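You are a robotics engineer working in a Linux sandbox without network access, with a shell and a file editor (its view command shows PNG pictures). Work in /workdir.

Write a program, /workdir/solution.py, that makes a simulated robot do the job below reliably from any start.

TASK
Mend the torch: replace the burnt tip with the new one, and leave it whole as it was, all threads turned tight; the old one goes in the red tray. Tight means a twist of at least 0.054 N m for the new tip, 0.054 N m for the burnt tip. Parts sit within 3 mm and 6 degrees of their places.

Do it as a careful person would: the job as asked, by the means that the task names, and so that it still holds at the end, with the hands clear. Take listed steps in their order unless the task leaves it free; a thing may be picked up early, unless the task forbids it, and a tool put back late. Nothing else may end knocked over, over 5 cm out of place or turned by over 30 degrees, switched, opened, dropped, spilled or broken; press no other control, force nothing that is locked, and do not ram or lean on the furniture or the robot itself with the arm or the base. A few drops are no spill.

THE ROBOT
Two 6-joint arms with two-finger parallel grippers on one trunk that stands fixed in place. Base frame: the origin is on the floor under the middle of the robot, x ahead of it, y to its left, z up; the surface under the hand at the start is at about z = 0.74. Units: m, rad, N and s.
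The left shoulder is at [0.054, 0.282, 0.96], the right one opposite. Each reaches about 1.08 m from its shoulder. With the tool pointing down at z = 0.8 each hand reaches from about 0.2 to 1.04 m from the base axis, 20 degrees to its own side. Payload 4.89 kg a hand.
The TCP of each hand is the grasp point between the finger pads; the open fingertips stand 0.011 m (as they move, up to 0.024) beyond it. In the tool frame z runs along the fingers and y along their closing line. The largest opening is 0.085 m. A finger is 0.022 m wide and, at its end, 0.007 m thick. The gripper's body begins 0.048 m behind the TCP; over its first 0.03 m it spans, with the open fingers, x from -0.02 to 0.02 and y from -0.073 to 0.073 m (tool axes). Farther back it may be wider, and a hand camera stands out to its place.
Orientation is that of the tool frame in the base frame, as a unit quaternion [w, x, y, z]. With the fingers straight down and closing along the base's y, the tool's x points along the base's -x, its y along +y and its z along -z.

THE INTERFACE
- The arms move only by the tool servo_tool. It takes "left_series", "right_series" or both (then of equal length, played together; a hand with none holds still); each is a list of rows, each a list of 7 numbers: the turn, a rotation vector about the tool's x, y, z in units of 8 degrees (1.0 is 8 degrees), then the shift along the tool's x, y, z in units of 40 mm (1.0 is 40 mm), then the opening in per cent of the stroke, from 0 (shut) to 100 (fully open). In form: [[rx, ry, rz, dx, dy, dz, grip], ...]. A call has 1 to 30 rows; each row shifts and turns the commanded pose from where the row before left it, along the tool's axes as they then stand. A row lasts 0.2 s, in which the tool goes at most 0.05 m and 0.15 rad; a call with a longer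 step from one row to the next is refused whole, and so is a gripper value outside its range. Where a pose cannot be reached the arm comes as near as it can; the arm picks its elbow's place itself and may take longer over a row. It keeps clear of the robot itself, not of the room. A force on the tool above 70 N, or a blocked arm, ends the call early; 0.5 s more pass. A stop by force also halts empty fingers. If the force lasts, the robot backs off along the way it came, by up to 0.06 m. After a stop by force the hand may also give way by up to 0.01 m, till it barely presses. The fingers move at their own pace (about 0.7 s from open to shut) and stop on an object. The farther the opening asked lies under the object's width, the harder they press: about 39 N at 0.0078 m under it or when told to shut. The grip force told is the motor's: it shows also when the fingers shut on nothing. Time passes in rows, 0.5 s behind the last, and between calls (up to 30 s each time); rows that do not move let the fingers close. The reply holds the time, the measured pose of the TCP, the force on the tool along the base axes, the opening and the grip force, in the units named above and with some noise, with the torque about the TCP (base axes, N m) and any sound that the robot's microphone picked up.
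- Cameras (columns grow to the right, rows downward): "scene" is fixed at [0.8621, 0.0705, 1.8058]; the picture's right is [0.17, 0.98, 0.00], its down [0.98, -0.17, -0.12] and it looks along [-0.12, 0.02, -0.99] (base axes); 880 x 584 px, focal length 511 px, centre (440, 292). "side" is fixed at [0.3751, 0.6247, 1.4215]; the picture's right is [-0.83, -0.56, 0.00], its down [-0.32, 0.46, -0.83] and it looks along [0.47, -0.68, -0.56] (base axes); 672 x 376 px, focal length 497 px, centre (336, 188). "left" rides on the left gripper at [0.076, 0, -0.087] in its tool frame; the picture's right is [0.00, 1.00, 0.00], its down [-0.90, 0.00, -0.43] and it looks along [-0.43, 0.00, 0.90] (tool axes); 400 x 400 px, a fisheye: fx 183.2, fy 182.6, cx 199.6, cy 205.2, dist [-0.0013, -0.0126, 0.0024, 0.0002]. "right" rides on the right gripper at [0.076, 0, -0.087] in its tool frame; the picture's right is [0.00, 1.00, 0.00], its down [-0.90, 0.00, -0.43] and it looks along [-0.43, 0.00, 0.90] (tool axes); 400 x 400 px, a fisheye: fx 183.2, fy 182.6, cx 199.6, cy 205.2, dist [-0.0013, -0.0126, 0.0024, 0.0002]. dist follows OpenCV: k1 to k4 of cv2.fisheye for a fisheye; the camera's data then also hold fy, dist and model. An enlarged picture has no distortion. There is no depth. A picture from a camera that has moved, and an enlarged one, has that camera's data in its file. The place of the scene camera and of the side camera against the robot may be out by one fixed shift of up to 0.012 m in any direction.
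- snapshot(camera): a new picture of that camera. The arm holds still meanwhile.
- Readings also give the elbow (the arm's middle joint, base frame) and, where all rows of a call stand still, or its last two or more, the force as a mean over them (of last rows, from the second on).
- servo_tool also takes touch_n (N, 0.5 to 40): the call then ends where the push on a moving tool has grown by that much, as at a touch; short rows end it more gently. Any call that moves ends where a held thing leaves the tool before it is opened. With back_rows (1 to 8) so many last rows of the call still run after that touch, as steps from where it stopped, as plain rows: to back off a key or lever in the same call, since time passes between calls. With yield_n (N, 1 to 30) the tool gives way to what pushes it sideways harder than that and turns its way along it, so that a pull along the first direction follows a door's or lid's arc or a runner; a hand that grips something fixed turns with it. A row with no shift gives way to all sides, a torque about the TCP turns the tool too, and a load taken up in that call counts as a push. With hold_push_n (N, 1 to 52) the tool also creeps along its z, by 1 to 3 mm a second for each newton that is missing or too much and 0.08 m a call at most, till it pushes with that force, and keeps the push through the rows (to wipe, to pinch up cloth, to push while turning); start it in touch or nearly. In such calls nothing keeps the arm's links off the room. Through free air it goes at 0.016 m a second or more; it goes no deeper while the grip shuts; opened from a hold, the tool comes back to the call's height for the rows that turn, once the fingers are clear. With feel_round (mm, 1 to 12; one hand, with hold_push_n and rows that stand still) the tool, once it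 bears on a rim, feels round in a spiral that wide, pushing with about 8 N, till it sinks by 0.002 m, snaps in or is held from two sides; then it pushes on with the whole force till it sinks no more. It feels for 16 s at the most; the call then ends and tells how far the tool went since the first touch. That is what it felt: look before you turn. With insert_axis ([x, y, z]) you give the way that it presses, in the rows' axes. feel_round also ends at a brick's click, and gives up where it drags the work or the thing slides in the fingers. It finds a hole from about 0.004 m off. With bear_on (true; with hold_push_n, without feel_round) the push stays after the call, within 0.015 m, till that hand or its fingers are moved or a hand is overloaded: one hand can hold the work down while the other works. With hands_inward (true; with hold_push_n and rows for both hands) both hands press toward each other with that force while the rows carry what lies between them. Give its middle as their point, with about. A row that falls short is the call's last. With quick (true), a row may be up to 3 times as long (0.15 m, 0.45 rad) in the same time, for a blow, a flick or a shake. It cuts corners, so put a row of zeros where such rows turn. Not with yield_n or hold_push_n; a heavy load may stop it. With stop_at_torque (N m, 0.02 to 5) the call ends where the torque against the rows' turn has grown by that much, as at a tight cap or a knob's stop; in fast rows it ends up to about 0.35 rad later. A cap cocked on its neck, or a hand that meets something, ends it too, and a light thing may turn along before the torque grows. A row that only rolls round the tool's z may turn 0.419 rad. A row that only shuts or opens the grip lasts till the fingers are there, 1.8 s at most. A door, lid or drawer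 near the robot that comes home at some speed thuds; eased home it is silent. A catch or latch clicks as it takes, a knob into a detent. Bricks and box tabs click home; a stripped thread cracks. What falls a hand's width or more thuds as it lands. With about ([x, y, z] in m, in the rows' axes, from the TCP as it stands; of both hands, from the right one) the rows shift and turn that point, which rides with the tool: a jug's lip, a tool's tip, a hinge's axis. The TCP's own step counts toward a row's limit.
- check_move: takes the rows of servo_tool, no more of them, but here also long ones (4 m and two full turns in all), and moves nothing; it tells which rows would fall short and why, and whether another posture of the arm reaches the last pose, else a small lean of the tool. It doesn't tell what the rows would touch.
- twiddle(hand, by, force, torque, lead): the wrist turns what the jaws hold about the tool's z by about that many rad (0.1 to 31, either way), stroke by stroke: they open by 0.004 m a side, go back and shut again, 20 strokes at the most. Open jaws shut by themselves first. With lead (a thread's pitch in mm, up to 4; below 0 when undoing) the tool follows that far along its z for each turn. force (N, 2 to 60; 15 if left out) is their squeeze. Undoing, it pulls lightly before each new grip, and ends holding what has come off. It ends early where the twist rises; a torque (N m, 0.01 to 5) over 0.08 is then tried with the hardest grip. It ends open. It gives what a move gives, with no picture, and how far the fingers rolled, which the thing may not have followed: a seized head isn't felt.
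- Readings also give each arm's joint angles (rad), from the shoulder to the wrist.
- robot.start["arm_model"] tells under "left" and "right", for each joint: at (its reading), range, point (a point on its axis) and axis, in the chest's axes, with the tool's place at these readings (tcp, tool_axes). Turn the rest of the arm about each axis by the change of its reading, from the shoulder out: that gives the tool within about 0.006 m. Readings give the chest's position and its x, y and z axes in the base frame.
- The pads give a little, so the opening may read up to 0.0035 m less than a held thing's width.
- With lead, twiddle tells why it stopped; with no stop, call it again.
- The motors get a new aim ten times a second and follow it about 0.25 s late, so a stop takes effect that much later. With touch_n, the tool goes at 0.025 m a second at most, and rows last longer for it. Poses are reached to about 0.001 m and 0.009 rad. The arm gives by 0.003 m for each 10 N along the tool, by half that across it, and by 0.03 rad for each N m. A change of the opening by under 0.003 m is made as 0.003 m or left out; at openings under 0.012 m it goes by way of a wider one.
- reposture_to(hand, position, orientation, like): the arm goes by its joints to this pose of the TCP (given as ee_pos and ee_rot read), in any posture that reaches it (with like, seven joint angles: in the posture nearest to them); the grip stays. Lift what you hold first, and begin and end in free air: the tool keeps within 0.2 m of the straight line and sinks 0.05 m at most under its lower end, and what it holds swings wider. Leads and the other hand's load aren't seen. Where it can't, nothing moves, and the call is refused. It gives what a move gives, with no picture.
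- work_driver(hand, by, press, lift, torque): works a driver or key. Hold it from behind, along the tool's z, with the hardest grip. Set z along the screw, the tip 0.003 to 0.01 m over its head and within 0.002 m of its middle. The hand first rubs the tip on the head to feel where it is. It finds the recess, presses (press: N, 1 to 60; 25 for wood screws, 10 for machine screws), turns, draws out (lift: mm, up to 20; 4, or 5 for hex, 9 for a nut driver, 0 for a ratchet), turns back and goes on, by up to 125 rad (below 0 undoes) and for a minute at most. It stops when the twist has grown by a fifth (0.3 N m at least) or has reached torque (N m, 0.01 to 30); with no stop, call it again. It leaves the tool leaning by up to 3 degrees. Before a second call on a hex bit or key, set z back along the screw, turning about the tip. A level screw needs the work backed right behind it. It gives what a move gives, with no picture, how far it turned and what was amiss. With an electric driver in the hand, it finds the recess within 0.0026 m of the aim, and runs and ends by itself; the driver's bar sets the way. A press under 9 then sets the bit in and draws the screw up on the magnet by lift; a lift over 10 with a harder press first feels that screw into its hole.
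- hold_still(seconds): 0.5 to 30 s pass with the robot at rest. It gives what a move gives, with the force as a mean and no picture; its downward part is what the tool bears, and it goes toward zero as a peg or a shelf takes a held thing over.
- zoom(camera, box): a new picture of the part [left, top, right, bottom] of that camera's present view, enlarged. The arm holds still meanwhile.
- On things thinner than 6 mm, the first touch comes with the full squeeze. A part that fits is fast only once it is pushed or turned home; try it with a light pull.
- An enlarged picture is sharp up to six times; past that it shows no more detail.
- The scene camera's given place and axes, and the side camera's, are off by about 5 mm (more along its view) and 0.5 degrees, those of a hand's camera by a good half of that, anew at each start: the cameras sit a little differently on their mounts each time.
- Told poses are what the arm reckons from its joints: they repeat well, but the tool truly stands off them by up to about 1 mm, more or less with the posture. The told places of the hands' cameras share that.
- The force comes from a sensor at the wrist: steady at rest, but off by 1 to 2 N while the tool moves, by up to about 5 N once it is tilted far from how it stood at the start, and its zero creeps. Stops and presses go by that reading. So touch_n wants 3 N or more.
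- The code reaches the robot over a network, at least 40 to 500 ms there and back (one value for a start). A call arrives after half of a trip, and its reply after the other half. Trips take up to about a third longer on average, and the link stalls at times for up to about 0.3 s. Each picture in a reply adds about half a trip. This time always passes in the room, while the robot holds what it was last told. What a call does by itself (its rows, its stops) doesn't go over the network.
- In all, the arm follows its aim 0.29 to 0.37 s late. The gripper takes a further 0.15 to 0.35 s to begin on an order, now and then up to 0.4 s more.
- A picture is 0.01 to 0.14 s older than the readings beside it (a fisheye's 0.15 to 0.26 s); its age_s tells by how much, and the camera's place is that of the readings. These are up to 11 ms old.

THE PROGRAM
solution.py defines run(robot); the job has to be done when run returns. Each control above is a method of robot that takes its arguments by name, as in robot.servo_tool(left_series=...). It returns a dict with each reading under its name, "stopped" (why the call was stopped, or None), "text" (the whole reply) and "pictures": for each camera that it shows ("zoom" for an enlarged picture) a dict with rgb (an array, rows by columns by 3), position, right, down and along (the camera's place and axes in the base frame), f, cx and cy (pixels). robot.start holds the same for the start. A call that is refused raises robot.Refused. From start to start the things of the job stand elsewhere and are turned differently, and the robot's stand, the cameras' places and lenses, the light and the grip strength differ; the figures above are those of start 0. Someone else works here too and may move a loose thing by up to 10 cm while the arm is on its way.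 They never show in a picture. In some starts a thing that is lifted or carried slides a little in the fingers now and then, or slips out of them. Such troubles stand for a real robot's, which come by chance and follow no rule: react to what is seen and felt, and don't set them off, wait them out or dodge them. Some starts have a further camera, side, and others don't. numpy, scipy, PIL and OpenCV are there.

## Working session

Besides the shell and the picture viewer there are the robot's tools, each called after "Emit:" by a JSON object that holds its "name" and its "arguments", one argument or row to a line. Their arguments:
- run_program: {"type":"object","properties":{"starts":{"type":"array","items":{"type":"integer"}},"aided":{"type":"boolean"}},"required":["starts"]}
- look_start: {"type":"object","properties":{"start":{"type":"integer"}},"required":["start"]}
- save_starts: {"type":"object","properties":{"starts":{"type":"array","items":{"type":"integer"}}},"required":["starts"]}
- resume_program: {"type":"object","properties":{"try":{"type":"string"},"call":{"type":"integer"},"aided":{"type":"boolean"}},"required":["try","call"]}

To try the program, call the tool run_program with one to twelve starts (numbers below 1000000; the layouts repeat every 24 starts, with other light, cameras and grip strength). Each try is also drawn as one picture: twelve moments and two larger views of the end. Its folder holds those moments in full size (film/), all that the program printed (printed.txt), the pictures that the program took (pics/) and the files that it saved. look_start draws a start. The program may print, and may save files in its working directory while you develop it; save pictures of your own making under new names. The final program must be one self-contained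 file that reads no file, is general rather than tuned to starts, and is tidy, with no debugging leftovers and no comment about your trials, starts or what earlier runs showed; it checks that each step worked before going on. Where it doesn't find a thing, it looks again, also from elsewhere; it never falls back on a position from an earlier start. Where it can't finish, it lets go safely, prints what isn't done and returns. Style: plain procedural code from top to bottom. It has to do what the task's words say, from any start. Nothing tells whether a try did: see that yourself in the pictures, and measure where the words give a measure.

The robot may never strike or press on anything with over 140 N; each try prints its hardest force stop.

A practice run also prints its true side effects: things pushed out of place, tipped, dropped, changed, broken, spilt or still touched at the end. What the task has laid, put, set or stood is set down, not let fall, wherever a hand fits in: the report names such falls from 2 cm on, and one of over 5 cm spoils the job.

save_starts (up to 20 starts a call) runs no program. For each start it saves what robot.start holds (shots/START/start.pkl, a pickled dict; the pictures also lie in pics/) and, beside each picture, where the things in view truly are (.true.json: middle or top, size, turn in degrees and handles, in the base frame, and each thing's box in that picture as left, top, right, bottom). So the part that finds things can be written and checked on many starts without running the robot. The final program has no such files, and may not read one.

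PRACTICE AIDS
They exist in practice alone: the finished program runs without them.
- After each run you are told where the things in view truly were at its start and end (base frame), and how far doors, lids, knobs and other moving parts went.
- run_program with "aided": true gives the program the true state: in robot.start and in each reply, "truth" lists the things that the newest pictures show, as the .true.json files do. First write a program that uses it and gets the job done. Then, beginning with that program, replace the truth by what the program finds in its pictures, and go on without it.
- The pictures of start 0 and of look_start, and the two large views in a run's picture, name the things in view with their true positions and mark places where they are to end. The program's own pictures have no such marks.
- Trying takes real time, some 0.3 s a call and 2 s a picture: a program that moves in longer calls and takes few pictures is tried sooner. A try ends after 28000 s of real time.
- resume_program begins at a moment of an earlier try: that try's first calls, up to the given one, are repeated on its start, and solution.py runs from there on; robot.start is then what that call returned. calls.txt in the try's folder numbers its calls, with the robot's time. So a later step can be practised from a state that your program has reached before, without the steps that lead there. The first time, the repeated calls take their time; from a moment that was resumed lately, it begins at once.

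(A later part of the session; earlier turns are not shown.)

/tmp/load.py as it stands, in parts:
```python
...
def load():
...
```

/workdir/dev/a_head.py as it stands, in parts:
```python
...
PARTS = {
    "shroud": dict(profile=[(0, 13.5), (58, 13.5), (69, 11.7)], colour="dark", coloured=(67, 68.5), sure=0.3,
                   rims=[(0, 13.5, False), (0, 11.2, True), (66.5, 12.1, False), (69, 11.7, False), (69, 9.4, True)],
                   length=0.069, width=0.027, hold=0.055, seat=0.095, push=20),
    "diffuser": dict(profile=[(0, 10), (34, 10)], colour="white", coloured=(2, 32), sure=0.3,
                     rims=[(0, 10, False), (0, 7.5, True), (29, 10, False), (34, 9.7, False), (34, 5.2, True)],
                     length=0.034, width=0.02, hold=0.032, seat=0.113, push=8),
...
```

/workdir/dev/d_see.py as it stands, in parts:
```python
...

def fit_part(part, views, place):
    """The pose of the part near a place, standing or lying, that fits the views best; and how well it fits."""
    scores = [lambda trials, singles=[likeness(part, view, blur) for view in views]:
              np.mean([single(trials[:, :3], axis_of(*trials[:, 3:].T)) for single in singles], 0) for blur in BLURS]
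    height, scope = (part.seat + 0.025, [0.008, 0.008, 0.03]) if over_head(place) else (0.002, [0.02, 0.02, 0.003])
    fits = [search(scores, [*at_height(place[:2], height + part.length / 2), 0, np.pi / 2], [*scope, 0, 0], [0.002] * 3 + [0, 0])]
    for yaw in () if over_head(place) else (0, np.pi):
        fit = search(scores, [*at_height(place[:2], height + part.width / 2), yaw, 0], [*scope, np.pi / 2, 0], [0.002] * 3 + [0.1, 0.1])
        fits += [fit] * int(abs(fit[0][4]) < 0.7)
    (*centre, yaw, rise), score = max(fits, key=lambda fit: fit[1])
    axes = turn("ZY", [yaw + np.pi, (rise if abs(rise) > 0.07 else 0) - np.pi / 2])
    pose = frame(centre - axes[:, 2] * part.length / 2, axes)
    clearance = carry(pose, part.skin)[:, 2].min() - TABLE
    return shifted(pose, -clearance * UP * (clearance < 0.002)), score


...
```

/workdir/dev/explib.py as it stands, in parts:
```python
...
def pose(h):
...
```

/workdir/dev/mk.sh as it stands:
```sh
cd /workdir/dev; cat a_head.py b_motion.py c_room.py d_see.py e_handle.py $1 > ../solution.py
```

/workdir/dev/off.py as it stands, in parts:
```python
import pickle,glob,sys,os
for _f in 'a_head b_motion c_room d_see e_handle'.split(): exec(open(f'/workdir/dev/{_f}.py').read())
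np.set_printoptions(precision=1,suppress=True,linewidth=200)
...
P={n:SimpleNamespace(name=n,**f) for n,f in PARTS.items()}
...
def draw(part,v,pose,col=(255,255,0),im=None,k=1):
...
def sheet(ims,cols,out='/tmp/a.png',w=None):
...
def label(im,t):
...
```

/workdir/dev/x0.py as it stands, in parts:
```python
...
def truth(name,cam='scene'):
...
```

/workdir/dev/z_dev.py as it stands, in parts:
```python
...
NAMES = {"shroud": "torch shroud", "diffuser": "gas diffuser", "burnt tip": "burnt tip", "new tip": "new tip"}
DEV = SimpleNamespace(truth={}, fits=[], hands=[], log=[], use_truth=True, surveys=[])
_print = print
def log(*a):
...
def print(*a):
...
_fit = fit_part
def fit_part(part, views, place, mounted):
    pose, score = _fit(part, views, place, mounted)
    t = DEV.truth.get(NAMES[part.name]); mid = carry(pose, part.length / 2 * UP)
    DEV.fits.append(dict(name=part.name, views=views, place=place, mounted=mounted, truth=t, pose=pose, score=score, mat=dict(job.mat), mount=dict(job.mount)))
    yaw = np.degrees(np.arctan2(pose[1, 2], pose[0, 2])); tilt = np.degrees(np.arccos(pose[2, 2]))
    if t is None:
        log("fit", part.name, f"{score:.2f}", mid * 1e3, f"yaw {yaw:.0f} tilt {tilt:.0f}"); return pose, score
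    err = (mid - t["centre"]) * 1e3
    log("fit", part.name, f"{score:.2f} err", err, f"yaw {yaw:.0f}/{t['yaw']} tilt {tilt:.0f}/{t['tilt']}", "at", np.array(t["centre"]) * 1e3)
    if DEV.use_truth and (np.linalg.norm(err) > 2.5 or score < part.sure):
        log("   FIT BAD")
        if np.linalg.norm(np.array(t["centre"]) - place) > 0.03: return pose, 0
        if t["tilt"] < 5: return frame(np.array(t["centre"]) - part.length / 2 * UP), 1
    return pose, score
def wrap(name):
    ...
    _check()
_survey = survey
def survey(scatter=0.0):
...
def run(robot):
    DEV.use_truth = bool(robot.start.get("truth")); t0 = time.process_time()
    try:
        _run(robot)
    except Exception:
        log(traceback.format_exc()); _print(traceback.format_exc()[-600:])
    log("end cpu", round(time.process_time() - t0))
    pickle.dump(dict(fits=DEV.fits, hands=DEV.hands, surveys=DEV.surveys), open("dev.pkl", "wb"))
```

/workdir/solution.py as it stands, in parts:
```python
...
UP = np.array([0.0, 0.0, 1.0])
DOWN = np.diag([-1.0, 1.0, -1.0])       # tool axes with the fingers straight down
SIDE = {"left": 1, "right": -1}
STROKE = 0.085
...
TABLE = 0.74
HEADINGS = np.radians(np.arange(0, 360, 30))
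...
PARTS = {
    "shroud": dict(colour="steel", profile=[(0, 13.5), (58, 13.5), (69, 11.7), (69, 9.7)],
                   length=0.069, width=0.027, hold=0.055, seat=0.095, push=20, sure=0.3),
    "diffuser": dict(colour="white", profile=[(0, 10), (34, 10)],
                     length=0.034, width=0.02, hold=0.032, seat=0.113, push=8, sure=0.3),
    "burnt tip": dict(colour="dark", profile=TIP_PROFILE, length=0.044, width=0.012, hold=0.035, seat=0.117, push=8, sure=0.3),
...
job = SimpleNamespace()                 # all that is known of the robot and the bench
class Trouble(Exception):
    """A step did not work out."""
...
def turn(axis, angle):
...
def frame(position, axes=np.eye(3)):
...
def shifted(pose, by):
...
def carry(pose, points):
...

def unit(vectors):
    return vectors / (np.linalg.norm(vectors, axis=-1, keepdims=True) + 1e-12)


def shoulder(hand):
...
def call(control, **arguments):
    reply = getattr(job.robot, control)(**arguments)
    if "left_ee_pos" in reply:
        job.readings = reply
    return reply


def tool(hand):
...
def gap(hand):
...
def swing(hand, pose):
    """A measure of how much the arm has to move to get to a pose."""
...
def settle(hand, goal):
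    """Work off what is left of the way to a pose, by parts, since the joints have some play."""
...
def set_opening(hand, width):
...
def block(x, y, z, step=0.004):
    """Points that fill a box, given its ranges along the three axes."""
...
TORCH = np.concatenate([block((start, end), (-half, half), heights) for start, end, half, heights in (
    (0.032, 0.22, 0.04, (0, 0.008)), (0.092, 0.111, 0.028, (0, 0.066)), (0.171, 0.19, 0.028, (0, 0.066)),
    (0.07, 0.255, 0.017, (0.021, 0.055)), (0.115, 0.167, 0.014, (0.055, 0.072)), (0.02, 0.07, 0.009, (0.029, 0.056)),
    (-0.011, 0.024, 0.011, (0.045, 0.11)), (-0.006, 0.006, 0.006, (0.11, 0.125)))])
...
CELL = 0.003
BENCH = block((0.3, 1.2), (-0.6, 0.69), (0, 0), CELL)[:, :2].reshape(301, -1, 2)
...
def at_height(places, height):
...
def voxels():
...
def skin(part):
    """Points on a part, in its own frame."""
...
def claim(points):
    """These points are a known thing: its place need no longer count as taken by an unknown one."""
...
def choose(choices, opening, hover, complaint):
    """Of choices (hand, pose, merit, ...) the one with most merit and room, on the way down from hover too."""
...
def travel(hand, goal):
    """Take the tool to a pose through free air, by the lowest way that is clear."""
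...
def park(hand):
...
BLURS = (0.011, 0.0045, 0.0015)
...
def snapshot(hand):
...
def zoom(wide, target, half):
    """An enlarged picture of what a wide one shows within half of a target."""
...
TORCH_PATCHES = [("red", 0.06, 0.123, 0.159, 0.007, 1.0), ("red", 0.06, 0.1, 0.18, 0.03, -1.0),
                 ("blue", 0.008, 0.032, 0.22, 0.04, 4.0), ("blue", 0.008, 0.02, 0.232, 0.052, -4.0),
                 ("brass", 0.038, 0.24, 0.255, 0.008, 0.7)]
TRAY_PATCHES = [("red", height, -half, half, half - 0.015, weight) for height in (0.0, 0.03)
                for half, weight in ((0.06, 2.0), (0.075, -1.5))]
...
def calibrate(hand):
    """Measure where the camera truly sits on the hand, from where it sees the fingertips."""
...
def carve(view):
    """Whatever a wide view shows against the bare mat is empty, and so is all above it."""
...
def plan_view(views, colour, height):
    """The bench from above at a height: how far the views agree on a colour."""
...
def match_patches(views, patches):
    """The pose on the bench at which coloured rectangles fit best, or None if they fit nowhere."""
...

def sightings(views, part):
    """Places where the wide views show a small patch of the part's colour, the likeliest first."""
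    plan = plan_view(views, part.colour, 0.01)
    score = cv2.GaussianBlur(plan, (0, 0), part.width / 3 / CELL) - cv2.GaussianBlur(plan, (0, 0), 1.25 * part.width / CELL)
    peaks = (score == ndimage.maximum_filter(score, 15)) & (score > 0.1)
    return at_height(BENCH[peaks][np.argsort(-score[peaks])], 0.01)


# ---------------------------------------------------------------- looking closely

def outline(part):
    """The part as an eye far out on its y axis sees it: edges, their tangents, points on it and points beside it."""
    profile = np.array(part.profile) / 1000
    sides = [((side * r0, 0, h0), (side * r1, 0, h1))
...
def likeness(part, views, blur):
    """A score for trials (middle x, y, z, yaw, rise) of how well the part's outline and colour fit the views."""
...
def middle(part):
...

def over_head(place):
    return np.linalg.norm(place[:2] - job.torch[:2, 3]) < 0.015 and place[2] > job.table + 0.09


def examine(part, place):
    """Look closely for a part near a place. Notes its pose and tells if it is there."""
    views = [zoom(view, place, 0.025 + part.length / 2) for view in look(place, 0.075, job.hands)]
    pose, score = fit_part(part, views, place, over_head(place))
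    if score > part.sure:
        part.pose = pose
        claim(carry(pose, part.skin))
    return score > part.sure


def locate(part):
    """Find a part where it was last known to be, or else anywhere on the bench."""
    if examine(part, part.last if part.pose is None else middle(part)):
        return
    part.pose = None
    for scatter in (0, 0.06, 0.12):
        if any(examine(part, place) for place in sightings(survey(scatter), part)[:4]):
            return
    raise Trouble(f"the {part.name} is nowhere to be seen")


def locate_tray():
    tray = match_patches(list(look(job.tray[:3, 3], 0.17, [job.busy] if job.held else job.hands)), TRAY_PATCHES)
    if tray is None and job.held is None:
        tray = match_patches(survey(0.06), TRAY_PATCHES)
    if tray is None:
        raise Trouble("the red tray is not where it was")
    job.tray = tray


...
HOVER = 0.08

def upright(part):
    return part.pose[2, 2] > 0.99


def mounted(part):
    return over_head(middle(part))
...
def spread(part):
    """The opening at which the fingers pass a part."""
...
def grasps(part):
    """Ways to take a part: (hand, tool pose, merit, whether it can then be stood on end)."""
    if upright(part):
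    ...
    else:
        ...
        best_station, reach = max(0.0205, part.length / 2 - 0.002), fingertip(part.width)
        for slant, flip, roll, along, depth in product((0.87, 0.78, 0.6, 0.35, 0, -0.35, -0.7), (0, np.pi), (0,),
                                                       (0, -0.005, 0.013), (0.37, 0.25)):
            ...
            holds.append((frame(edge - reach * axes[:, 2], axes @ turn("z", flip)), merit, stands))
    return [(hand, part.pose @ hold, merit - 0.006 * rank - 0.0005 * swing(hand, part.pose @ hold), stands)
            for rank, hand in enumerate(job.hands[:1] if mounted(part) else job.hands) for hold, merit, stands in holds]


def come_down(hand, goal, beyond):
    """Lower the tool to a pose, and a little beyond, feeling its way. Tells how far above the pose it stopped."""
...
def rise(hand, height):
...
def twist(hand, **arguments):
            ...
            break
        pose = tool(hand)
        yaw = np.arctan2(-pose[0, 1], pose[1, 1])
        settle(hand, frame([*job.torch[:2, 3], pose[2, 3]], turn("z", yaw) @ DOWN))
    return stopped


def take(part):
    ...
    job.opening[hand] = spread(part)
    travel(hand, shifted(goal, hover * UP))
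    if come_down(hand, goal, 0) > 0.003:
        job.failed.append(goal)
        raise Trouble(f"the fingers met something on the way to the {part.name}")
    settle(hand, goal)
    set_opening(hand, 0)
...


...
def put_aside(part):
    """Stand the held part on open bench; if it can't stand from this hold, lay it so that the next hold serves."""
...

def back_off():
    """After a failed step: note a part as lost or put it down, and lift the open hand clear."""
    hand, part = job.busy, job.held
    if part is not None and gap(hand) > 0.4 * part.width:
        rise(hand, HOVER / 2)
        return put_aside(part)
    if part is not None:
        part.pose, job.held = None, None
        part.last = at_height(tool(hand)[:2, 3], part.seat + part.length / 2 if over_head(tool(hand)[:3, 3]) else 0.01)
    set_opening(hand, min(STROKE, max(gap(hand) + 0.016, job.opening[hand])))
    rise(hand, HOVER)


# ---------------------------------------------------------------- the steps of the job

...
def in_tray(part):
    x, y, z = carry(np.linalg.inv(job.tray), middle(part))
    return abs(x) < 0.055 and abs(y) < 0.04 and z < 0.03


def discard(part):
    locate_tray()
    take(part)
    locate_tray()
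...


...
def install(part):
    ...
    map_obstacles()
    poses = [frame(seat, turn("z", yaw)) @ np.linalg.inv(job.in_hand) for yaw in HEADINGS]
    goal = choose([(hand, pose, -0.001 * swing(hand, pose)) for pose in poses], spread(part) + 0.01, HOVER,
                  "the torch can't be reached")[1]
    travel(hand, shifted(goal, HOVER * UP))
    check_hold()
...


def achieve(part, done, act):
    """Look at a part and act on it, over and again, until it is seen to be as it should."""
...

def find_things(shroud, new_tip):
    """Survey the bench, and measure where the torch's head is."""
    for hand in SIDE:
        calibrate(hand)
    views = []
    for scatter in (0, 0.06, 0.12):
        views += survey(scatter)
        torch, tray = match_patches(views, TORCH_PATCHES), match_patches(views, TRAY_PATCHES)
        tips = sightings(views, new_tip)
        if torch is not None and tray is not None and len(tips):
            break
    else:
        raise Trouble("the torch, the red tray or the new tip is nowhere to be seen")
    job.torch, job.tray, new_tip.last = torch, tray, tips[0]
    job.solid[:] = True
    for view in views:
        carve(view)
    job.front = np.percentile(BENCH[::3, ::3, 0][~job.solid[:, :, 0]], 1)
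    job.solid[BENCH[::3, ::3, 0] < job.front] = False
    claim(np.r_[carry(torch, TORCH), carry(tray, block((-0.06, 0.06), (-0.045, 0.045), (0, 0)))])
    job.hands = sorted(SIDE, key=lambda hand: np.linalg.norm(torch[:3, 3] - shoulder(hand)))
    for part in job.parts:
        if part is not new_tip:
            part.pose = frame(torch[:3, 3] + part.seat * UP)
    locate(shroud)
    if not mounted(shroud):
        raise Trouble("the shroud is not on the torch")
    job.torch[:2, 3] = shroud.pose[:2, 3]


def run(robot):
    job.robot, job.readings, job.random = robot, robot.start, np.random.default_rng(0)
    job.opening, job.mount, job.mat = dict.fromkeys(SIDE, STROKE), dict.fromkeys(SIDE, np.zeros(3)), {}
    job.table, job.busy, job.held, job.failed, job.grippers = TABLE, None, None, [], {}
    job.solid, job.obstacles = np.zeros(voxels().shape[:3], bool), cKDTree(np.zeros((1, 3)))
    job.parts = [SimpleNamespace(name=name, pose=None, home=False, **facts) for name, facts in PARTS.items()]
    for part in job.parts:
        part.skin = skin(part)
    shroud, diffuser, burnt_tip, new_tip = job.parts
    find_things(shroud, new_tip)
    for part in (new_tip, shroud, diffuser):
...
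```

```bash
cd /workdir; python - <<'E'
def sub(f,a,b,n=1):
    s=open(f).read(); assert a in s,(f,a); open(f,'w').write(s.replace(a,b) if n==0 else s.replace(a,b,n))
def cut(f,a,b,new):
    s=open(f).read(); i=s.index(a); j=s.index(b,i) if b else len(s); open(f,'w').write(s[:i]+new+s[j:])
A,B,C,D,E=['dev/'+n+'.py' for n in 'a_head b_motion c_room d_see e_handle'.split()]
sub(A,"profile=[(0, 13.5), (58, 13.5), (69, 11.7)]","profile=[(0, 13.5), (55, 13.5), (69, 11)]")
sub(A,"(66.5, 12.1, False), (69, 11.7, False), (69, 9.4, True)","(65.6, 11.6, False), (69, 11, False), (69, 8.4, True)")
sub(A,"(29, 10, False), (34, 9.7, False), (34, 5.2, True)","(28.8, 10, False), (34, 9.9, False), (34, 5.3, True)")
sub(A,"sure=0.3","sure=0.55",0)
sub(B,'''    reply = getattr(job.robot, control)(**arguments)
''','''    try:
        reply = getattr(job.robot, control)(**arguments)
    except job.robot.Refused as refusal:
        raise Trouble(f"{control} was refused: {refusal}") from refusal
''')
cut(D,'def sightings(','# ---------------------------------------------------------------- looking closely','''def sightings(views, part):
    """Places where the wide views show a small patch of the part's colour: the likeliest first, and new ones before old."""
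    def patches(pictures, height):
        plan = plan_view(pictures, part.colour, height)
        return cv2.GaussianBlur(plan, (0, 0), part.width / 3 / CELL) - cv2.GaussianBlur(plan, (0, 0), 1.25 * part.width / CELL)

    score = np.max([patches(views, height) - 0.7 * np.maximum(patches(job.first_views, height), 0)
                    for height in (0.01, part.length - 0.01)], 0)
    peaks = (score == ndimage.maximum_filter(score, 15)) & (score > 0.03)
    return at_height(BENCH[peaks][np.argsort(-score[peaks])], 0.01)


''')
sub(D,'''    if score > part.sure:
        part.pose = pose
''','''    if score > part.sure:
        if part.pose is not None and upright(part) and pose[2, 2] > 0.99:
            pose[:3, :3] = turn("z", yaw_of(part.pose))
        part.pose = pose
''')
sub(D,'def over_head(','''def upright(part):
    return part.pose[2, 2] > 0.99


def over_head(''')
sub(D,'def locate(part)','''def still_there(part):
    """Does the working hand's camera show the part where it is thought to be?"""
    single = likeness(part, zoom(snapshot(job.busy), middle(part), 0.025 + part.length / 2), BLURS[1])
    return single(middle(part) + block(*[(-0.002, 0.002)] * 3, 0.001), part.pose[:3, 2]).max() > 0.7 * part.sure


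def locate(part)''')
sub(B,'def unit(','''def yaw_of(pose):
    return np.arctan2(-pose[0, 1], pose[1, 1])


def unit(''')
sub(E,'''def upright(part):
    return part.pose[2, 2] > 0.99


''','')
cut(E,'        for slant, flip, roll','    return [(hand, part.pose @ hold','''        for slant, flip, along, depth in product((0.87, 0.78, 0.6, 0.35, 0, -0.35, -0.7), (0, np.pi), (0, -0.005, 0.013), (0.37, 0.25)):
            axes = turn("y", -np.pi / 2 - slant)
            edge = np.array([-depth * part.width, 0, best_station + along]) - 0.011 * np.sign(slant) * axes[:, 0]
            stands = level and slant > 0.7 and along == 0
            merit = 0.01 * stands - 0.003 * (abs(along) / 0.01 + (depth < 0.3))
            holds.append((frame(edge - reach * axes[:, 2], axes @ turn("z", flip)), merit, stands))
''')
sub(E,'''        pose = tool(hand)
        yaw = np.arctan2(-pose[0, 1], pose[1, 1])
        settle(hand, frame([*job.torch[:2, 3], pose[2, 3]], turn("z", yaw) @ DOWN))
''','''        settle(hand, frame([*job.torch[:2, 3], tool(hand)[2, 3]], turn("z", yaw_of(tool(hand))) @ DOWN))
''')
sub(E,'''    travel(hand, shifted(goal, hover * UP))
    if come_down(hand, goal, 0)''','''    travel(hand, shifted(goal, hover * UP))
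    if not still_there(part):
        job.failed.append(goal)
        raise Trouble(f"the {part.name} does not show under the hand")
    if come_down(hand, goal, 0)''')
cut(E,'def back_off','# ---------------------------------------------------------------- the steps','''def back_off():
    """After a failed step: note a part that has left the fingers as lost, and lift the hand clear."""
    hand, part = job.busy, job.held
    if part is not None and gap(hand) < 0.4 * part.width:
        part.pose, job.held = None, None
        part.last = at_height(tool(hand)[:2, 3], part.seat + part.length / 2 if over_head(tool(hand)[:3, 3]) else 0.01)
    if job.held is None:
        set_opening(hand, min(STROKE, max(gap(hand) + 0.016, job.opening[hand])))
    rise(hand, np.clip(TABLE + 0.25 - tool(hand)[2, 3], 0, HOVER))


''')
sub(E,'''    x, y, z = carry(np.linalg.inv(job.tray), middle(part))
''','''    locate_tray()
    x, y, z = carry(np.linalg.inv(job.tray), middle(part))
''')
sub(E,'''def discard(part):
    locate_tray()
''','''def discard(part):
''')
sub(E,'''    poses = [frame(seat, turn("z", yaw)) @ np.linalg.inv(job.in_hand) for yaw in HEADINGS]
    goal = choose([(hand, pose, -0.001 * swing(hand, pose)) for pose in poses], spread(part) + 0.01, HOVER,
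                  "the torch can't be reached")[1]
''','''    choices = [(hand, frame(seat, turn("z", yaw)) @ np.linalg.inv(job.in_hand), 0.002 * np.cos(yaw)) for yaw in HEADINGS]
    goal = choose(choices, spread(part) + 0.01, HOVER, "the torch can't be reached")[1]
''')
sub(E,'''        try:
            locate(part)
''','''        try:
            if job.held is not None:
                put_aside(job.held)
            locate(part)
''')
cut(E,'def find_things',None,'''def find_things(shroud, new_tip):
    """Survey the bench, map what stands on it, and measure where the torch's head is."""
    for hand in SIDE:
        calibrate(hand)
    job.first_views = views = []
    for scatter in (0, 0.06, 0.12):
        views += survey(scatter)
        job.torch, job.tray, tips = match_patches(views, TORCH_PATCHES), match_patches(views, TRAY_PATCHES), sightings(views, new_tip)
        if job.torch is None or job.tray is None or len(tips) == 0:
            continue
        job.solid[:] = True
        for view in views:
            carve(view)
        job.front = np.percentile(BENCH[::3, ::3, 0][~job.solid[:, :, 0]], 1)
        job.solid[BENCH[::3, ::3, 0] < job.front] = False
        claim(np.r_[carry(job.torch, TORCH), carry(job.tray, block((-0.06, 0.06), (-0.045, 0.045), (0, 0)))])
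        job.hands = sorted(SIDE, key=lambda hand: np.linalg.norm(job.torch[:3, 3] - shoulder(hand)))
        for part in job.parts:
            part.pose = None if part is new_tip else frame(job.torch[:3, 3] + part.seat * UP)
        new_tip.last = tips[0]
        if measure_head(shroud):
            return
    raise Trouble("the torch, the red tray or the new tip is nowhere to be seen")


def finish():
    """Put down whatever is still held, and take the hand away from the work."""
    for _ in range(3):
        try:
            if job.held is not None:
                put_aside(job.held)
            return park(job.busy)
        except Trouble as trouble:
            print("Trying again:", trouble)
            back_off()


def run(robot):
    job.robot, job.readings, job.random = robot, robot.start, np.random.default_rng(0)
    job.opening, job.mount, job.mat = dict.fromkeys(SIDE, STROKE), dict.fromkeys(SIDE, np.zeros(3)), {}
    job.busy, job.held, job.failed, job.grippers = None, None, [], {}
    job.solid, job.obstacles = np.zeros(voxels().shape[:3], bool), cKDTree(np.zeros((1, 3)))
    job.parts = [SimpleNamespace(name=name, pose=None, home=False, **facts) for name, facts in PARTS.items()]
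    for part in job.parts:
        part.skin = skin(part)
    shroud, diffuser, burnt_tip, new_tip = job.parts
    steps = [("stand the new tip on end", new_tip, stands_ready, stand_aside),
             ("take the shroud off", shroud, stands_ready, stand_aside),
             ("take the diffuser off", diffuser, stands_ready, stand_aside),
             ("unscrew the burnt tip and lay it in the red tray", burnt_tip, in_tray, discard),
             ("screw the new tip in tight", new_tip, seated, install),
             ("put the diffuser back", diffuser, seated, install),
             ("put the shroud back", shroud, seated, install)]
    try:
        find_things(shroud, new_tip)
        while steps:
            achieve(*steps[0][1:])
            steps.pop(0)
        print("The torch is mended.")
    except Trouble as trouble:
        print(f"Stopped: {trouble}. Not done:", "; ".join(step[0] for step in steps))
    finish()
''')
Z='dev/z_dev.py'
sub(Z,"def fit_part(part, views, place, mounted):\n    pose, score = _fit(part, views, place, mounted)","def fit_part(part, views, place):\n    pose, score = _fit(part, views, place)")
sub(Z,"mounted=mounted,","torch=job.torch.copy(),")
sub(Z,'''        if np.linalg.norm(np.array(t["centre"]) - place) > 0.03: return pose, 0
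        if t["tilt"] < 5: return frame(np.array(t["centre"]) - part.length / 2 * UP), 1
''','')
sub(Z,"_survey = survey","""_still = still_there
def still_there(part):
    v = zoom(snapshot(job.busy), middle(part), 0.025 + part.length / 2); single = likeness(part, v, BLURS[1])
    s = single(middle(part) + block(*[(-0.002, 0.002)] * 3, 0.001), part.pose[:3, 2]).max(); log(f"   there {s:.2f}")
    DEV.there.append(dict(name=part.name, view=v, pose=part.pose.copy(), score=s))
    return s > 0.7 * part.sure
_head = measure_head
def measure_head(shroud):
    m = dict(job.mount); t0 = job.torch.copy(); ok = _head(shroud); t = DEV.truth.get("torch shroud")
    log("head", ok, job.busy, "moved", (job.torch - t0)[:2, 3] * 1e3, "mount", m[job.busy] * 1e3, "+", (job.mount[job.busy] - m[job.busy]) * 1e3, "err", t and (job.torch[:2, 3] - t["centre"][:2]) * 1e3)
    return ok
_tray = locate_tray
def locate_tray():
    old = job.tray.copy(); _tray(); t = DEV.truth.get("red tray")
    log("tray moved", (job.tray - old)[:2, 3] * 1e3, "err", t and (job.tray[:2, 3] - t["centre"][:2]) * 1e3)
_survey = survey""")
sub(Z,"surveys=[])","surveys=[], there=[])")
sub(Z,"surveys=DEV.surveys)","surveys=DEV.surveys, there=DEV.there)")
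E
sh dev/mk.sh z_dev.py; python -c "import solution"; python -m pyflakes solution.py 2>&1 | head
```

```text
python3.13: No module named pyflakes
```

Emit:
{"name": "run_program", "arguments": {
  "starts": [2,4,5,10],
  "aided": true
}}

```text
start 2: the program ran to its end; ended at 240 s after 110 calls; force stops 0; side effects: none; picture: runs/017_start2/film.png
truly, at the start (base frame, m): gas diffuser middle [0.685, -0.03, 0.87], turned -90.0 degrees; new tip middle [0.721, -0.09, 0.754], turned -162.0 degrees; torch shroud middle [0.685, -0.03, 0.87], turned -90.0 degrees; burnt tip middle [0.685, -0.03, 0.879], turned -90.0 degrees; red tray top [0.763, 0.041, 0.744], turned -144.0 degrees; round bush middle [0.675, 0.21, 0.759], turned -90.0 degrees; round bush middle [0.735, 0.21, 0.759], turned -90.0 degrees; square end piece middle [0.695, 0.295, 0.75], turned -90.0 degrees; hexagon boss middle [0.795, 0.21, 0.764], turned -90.0 degrees; upright square tube middle [0.795, 0.295, 0.785], turned -90.0 degrees; red tray middle [0.763, 0.041, 0.755], turned -144.0 degrees
truly, at the end (base frame, m): gas diffuser middle [0.685, -0.03, 0.87], turned -90.0 degrees; new tip middle [0.721, -0.09, 0.754], turned -162.0 degrees; torch shroud middle [0.685, -0.03, 0.87], turned -90.0 degrees; burnt tip middle [0.685, -0.03, 0.879], turned -90.0 degrees; red tray top [0.763, 0.041, 0.744], turned -144.0 degrees
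Trying again: the new tip can't be reached
Trying again: the new tip can't be reached
Trying again: the new tip can't be reached
Trying again: the new tip can't be reached
Trying again: the new tip can't be reached
Trying again: the new tip can't be reached
Trying again: the new tip can't be reached
Trying again: the new tip can't be reached
Stopped: the new tip did not get to its place. Not done: stand the new tip on end; take the shroud off; take the diffuser off; unscrew the burnt tip and lay it in the red tray; screw the new tip in tight; put the diffuser back; put the shroud back

start 4: the program ran to its end; ended at 282 s after 108 calls; force stops 0; side effects: none; picture: runs/017_start4/film.png
truly, at the start (base frame, m): new tip middle [0.583, 0.091, 0.746], turned 22.0 degrees; torch shroud middle [0.585, 0.07, 0.87], turned -90.0 degrees; burnt tip middle [0.585, 0.07, 0.879], turned -90.0 degrees; red tray top [0.47, 0.214, 0.744], turned 91.0 degrees; upright square tube middle [0.695, 0.395, 0.785], turned -90.0 degrees; hexagon boss middle [0.695, 0.31, 0.764], turned -90.0 degrees; square end piece middle [0.595, 0.395, 0.75], turned -90.0 degrees; round bush middle [0.635, 0.31, 0.759], turned -90.0 degrees; slotted foot plate middle [0.655, 0.565, 0.758], turned -90.0 degrees; round bush middle [0.575, 0.31, 0.759], turned -90.0 degrees; leaflet middle [0.934, 0.565, 0.873], turned -90.0 degrees
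truly, at the end (base frame, m): new tip middle [0.583, 0.091, 0.746], turned 22.0 degrees; torch shroud middle [0.585, 0.07, 0.87], turned -90.0 degrees; burnt tip middle [0.585, 0.07, 0.879], turned -90.0 degrees; red tray top [0.47, 0.214, 0.744], turned 91.0 degrees; red tray middle [0.47, 0.214, 0.755], turned 91.0 degrees; round bush middle [0.575, 0.31, 0.759], turned -90.0 degrees
Trying again: the new tip can't be reached
Trying again: the new tip can't be reached
Trying again: the new tip can't be reached
Trying again: the new tip can't be reached
Trying again: the new tip can't be reached
Trying again: the new tip can't be reached
Trying again: the new tip can't be reached
Trying again: the new tip can't be reached
Stopped: the new tip did not get to its place. Not done: stand the new tip on end; take the shroud off; take the diffuser off; unscrew the burnt tip and lay it in the red tray; screw the new tip in tight; put the diffuser back; put the shroud back

start 5: the program ran to its end; ended at 257 s after 108 calls; force stops 0; side effects: none; picture: runs/017_start5/film.png
truly, at the start (base frame, m): gas diffuser middle [0.785, 0.02, 0.87], turned -90.0 degrees; new tip middle [0.736, -0.065, 0.75], turned 140.0 degrees; torch shroud middle [0.785, 0.02, 0.87], turned -90.0 degrees; burnt tip middle [0.785, 0.02, 0.879], turned -90.0 degrees; red tray top [0.813, 0.158, 0.744], turned 92.0 degrees; round bush middle [0.775, 0.26, 0.759], turned -90.0 degrees; square end piece middle [0.795, 0.345, 0.75], turned -90.0 degrees; upright square tube middle [0.895, 0.345, 0.785], turned -90.0 degrees; round bush middle [0.835, 0.26, 0.759], turned -90.0 degrees; hexagon boss middle [0.895, 0.26, 0.764], turned -90.0 degrees; slotted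 foot plate middle [0.855, 0.515, 0.758], turned -90.0 degrees; red tray middle [0.813, 0.158, 0.755], turned 92.0 degrees
truly, at the end (base frame, m): gas diffuser middle [0.785, 0.02, 0.87], turned -90.0 degrees; new tip middle [0.736, -0.065, 0.75], turned 140.0 degrees; torch shroud middle [0.785, 0.02, 0.87], turned -90.0 degrees; burnt tip middle [0.785, 0.02, 0.879], turned -90.0 degrees; red tray top [0.813, 0.158, 0.744], turned 92.0 degrees
Trying again: the new tip can't be reached
Trying again: the new tip can't be reached
Trying again: the new tip can't be reached
Trying again: the new tip can't be reached
Trying again: the new tip can't be reached
Trying again: the new tip can't be reached
Trying again: the new tip can't be reached
Trying again: the new tip can't be reached
Stopped: the new tip did not get to its place. Not done: stand the new tip on end; take the shroud off; take the diffuser off; unscrew the burnt tip and lay it in the red tray; screw the new tip in tight; put the diffuser back; put the shroud back

start 10: the program ran to its end; ended at 842 s after 349 calls; force stops 0; side effects: none; picture: runs/017_start10/film.png
truly, at the start (base frame, m): new tip middle [0.703, 0.044, 0.746], turned -1.0 degrees; torch shroud middle [0.835, -0.03, 0.87], turned -90.0 degrees; red tray top [0.895, 0.09, 0.744], turned -90.0 degrees; round bush middle [0.825, 0.21, 0.759], turned -90.0 degrees
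truly, at the end (base frame, m): new tip middle [0.835, -0.03, 0.879], turned 0.0 degrees; torch shroud middle [0.835, -0.03, 0.87], turned -97.0 degrees; burnt tip middle [0.881, 0.093, 0.75], turned 92.0 degrees; red tray top [0.895, 0.09, 0.744], turned -90.0 degrees
The torch is mended.
```

```bash
cd /workdir; for s in 2 4 5; do head -8 runs/017_start$s/log.txt; done; cat runs/017_start10/log.txt; cat > /tmp/s1.py <<'E'
exec(open('/workdir/dev/off.py').read())
ims=[]
for r in sys.argv[1:]:
    D=pickle.load(open(f'runs/{r}/dev.pkl','rb'))
    for f in D['fits'][:2]:
        ims+=[label(draw(P[f['name']],v,f['pose']),f"{r} {f['score']:.2f}") for v in f['views']]
sheet(ims,4)
E
python /tmp/s1.py 017_start2 017_start4 017_start5
```

```text
    24 survey 0
   111 head True right moved [-1.2 -2. ] mount [-0.5 -0.4  5.6] + [-0.3 -0.2 -0.1] err [0.8 1. ]
   128 fit new tip 0.99 err [ 0.6  1.3 -0.1] yaw -136/-162.0 tilt 90/90 at [721. -90. 754.]
   128 take new tip
   128 PRINT Trying again: the new tip can't be reached
   142 fit new tip 1.02 err [ 0.1  1.7 -1.2] yaw -137/-162.0 tilt 90/90 at [721. -90. 754.]
   142 take new tip
   142 PRINT Trying again: the new tip can't be reached
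    28 survey 0
   113 head True left moved [ 0.1 -2.2] mount [-0.3 -0.3 -3.1] + [-1.1 -0.1 -0.5] err [ 0.1 -0.2]
   128 fit new tip 0.96 err [0.1 0.4 0.5] yaw 22/22.0 tilt 90/90 at [583.  91. 746.]
   128 take new tip
   128 PRINT Trying again: the new tip can't be reached
   148 fit new tip 0.99 err [-0.1  0.5  0.5] yaw 22/22.0 tilt 90/90 at [583.  91. 746.]
   148 take new tip
   148 PRINT Trying again: the new tip can't be reached
    25 survey 0
    99 head True left moved [-1.1 -1.4] mount [2.1 0.3 0.2] + [-1.3  0.1 -0.6] err [-0.1 -0.4]
   115 fit new tip 0.98 err [ 0.   0.2 -0. ] yaw -40/140.0 tilt 75/75 at [736. -65. 750.]
   115 take new tip
   115 PRINT Trying again: the new tip can't be reached
   132 fit new tip 0.99 err [ 0.4 -0.  -0.1] yaw -40/140.0 tilt 75/75 at [736. -65. 750.]
   132 take new tip
   132 PRINT Trying again: the new tip can't be reached
    23 survey 0
   103 head True right moved [-2. -5.] mount [ 4.9  0.6 -0.4] + [-1.3 -0.2 -0.6] err [0. 1.]
   114 fit new tip 0.95 err [-0.3  1.2  0.5] yaw -1/-1.0 tilt 90/90 at [703.  44. 746.]
   114 take new tip
   119    there 1.06
   132    held right new tip gap 0.014 off(tool) [0.5 0.3 0.1] tilt 90/90 tcp [701.2  45.2 805.3]
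   132 put_aside new tip
   139    held right new tip gap 0.014 off(tool) [-1.  -0.   0.4] tilt 90/90 tcp [691.3 -29.9 805.6]
   145    held right new tip gap 0.014 off(tool) [-1.  -0.2  0.4] tilt 90/90 tcp [691.4 -29.9 765.6]
   157 fit new tip 0.98 err [-0.5  0.4  0.5] yaw -177/-177.0 tilt 90/90 at [691. -30. 746.]
   157 take new tip
   164    there 0.96
   177    held right new tip gap 0.014 off(tool) [-0.4  0.3  0.6] tilt 90/90 tcp [682.7 -30.1 806.9]
   177 put_aside new tip
   185    held right new tip gap 0.0123 off(tool) [ 1.7 -0.6 -1. ] tilt 0/2 tcp [669.7 -30.5 808.6]
   193    held right new tip gap 0.0123 off(tool) [ 1.6 -0.6 -0.6] tilt 0/2 tcp [669.4 -30.4 769.9]
   209 fit new tip 0.95 err [-0.3  1.2  0. ] yaw 180/149.0 tilt 0/0 at [689. -31. 762.]
   220 fit shroud 1.04 err [-0.   1.  -0.4] yaw -0/-90.0 tilt 0/0 at [835. -30. 870.]
   220 take shroud
   225    there 1.00
   241    held right shroud gap 0.0268 off(tool) [ 0.9 -0.   0.5] tilt 0/0 tcp [835.4 -29.2 970. ]
   241 put_aside shroud
   246    held right shroud gap 0.0268 off(tool) [ 0.8 -0.3  0.2] tilt 0/0 tcp [ 688.1 -149.4  834.7]
   254    held right shroud gap 0.0268 off(tool) [ 0.3 -0.7 -0.4] tilt 0/0 tcp [ 689.5 -150.4  795.1]
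   268 fit shroud 1.05 err [0.4 1.4 0.5] yaw -0/-90.0 tilt 0/0 at [ 689. -152.  774.]
   280 fit diffuser 1.06 err [-0.2  0.8 -0.6] yaw 180/-90.0 tilt 0/0 at [835. -30. 870.]
   280 take diffuser
   283    there 1.15
   298    held right diffuser gap 0.0196 off(tool) [ 0.9 -0.4 -0.3] tilt 0/0 tcp [834.6 -29.7 964. ]
   298 put_aside diffuser
   303    held right diffuser gap 0.0196 off(tool) [ 0.9 -0.8 -0.8] tilt 0/0 tcp [660.2  89.3 812.5]
   310    held right diffuser gap 0.0196 off(tool) [ 1.3  0.  -0.5] tilt 0/0 tcp [660.   89.7 771.8]
   325 fit diffuser 0.85 err [0.1 1.1 0. ] yaw -0/-91.0 tilt 0/0 at [660.  89. 757.]
   337 fit burnt tip 0.95 err [-0.3  0.6 -0.1] yaw -0/-90.0 tilt 0/0 at [835. -30. 879.]
   350 tray moved [0. 0.] err [2. 0.]
   350 discard burnt tip
   350 take burnt tip
   356    there 1.02
   481    stop: twiddle it has come off its thread and is still held z 0.9026 gap 0.014
   485    held right burnt tip gap 0.014 off(tool) [1.4 0.7 1.4] tilt 0/0 tcp [834.  -29.2 983.7]
   491 tray moved [0. 0.] err [2. 0.]
   497    held right burnt tip gap 0.0123 off(tool) [1.2 1.3 1.7] tilt 29/29 tcp [890.9  89.3 817.7]
   502    held right burnt tip gap 0.0123 off(tool) [0.8 0.9 1.1] tilt 28/29 tcp [890.7  89.8 777.4]
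   517 fit burnt tip 0.97 err [ 0.4  1.3 -0.9] yaw -177/92.0 tilt 90/90 at [881.  93. 750.]
   533 tray moved [0. 0.] err [2. 0.]
   544 fit new tip 0.90 err [-0.2  1.2  0. ] yaw -0/149.0 tilt 0/0 at [689. -31. 762.]
   544 install new tip
   544 take new tip
   547    there 0.93
   562    held right new tip gap 0.0123 off(tool) [ 0.6 -0.9  0.3] tilt 0/0 tcp [688.5 -30.1 854.8]
   568    held right new tip gap 0.0123 off(tool) [-0.1  0.7 -0.3] tilt 0/0 tcp [835.3 -28.8 976.2]
   575    held right new tip gap 0.0123 off(tool) [-0.1  0.4  0.5] tilt 0/0 tcp [834.6 -29.9 897. ]
   580    stop: servo_tool stopped in row 5 (right hand): it sank and bears again, or is held from two sides; the commanded pose is now the measured one z 0.8969 gap 0.0123
   688    stop: twiddle the twist at the wrist rose to the torque asked for z 0.8927 gap 0.0192
   702 fit new tip 0.98 err [-0.4  1.1 -0.2] yaw -0/0.0 tilt 0/0 at [835. -30. 879.]
   712 fit diffuser 0.91 err [0.1 1.2 0. ] yaw 180/-91.0 tilt 0/0 at [660.  89. 757.]
   712 install diffuser
   712 take diffuser
   717    there 1.11
   731    held right diffuser gap 0.0196 off(tool) [-0.9 -0.6 -0.3] tilt 0/0 tcp [659.6  89.9 852.2]
   735    held right diffuser gap 0.0196 off(tool) [-1.   0.8 -1.3] tilt 0/0 tcp [835.2 -29.2 965.2]
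   744    held right diffuser gap 0.0196 off(tool) [-1.  -0.1 -1. ] tilt 0/0 tcp [835.1 -29.2 884.5]
   758    stop: servo_tool stopped in row 5 (right hand): it sank and bears again, or is held from two sides; the commanded pose is now the measured one z 0.8847 gap 0.0196
   773 fit diffuser 0.98 err [ 0.1  0.8 -1.2] yaw -0/-176.0 tilt 0/0 at [834. -30. 870.]
   784 fit shroud 1.06 err [0.6 1.3 0.5] yaw 180/-90.0 tilt 0/0 at [ 689. -152.  774.]
   784 install shroud
   784 take shroud
   789    there 1.05
   801    held right shroud gap 0.0268 off(tool) [-0.8  0.5 -0.4] tilt 0/0 tcp [ 689.1 -150.4  875.3]
   805    held right shroud gap 0.0268 off(tool) [-1.1  0.2  0.8] tilt 0/0 tcp [836.2 -28.9 969.5]
   810    held right shroud gap 0.0268 off(tool) [-0.7 -0.4  0.8] tilt 0/0 tcp [834.9 -29.  942.5]
   817    stop: servo_tool stopped in row 5 (right hand): it sank and bears again, or is held from two sides; the commanded pose is now the measured one z 0.8906 gap 0.0268
   831 fit shroud 1.03 err [-0.2  0.2  0. ] yaw -0/-97.0 tilt 0/1 at [835. -30. 870.]
   831 PRINT The torch is mended.
   842 end cpu 49
```

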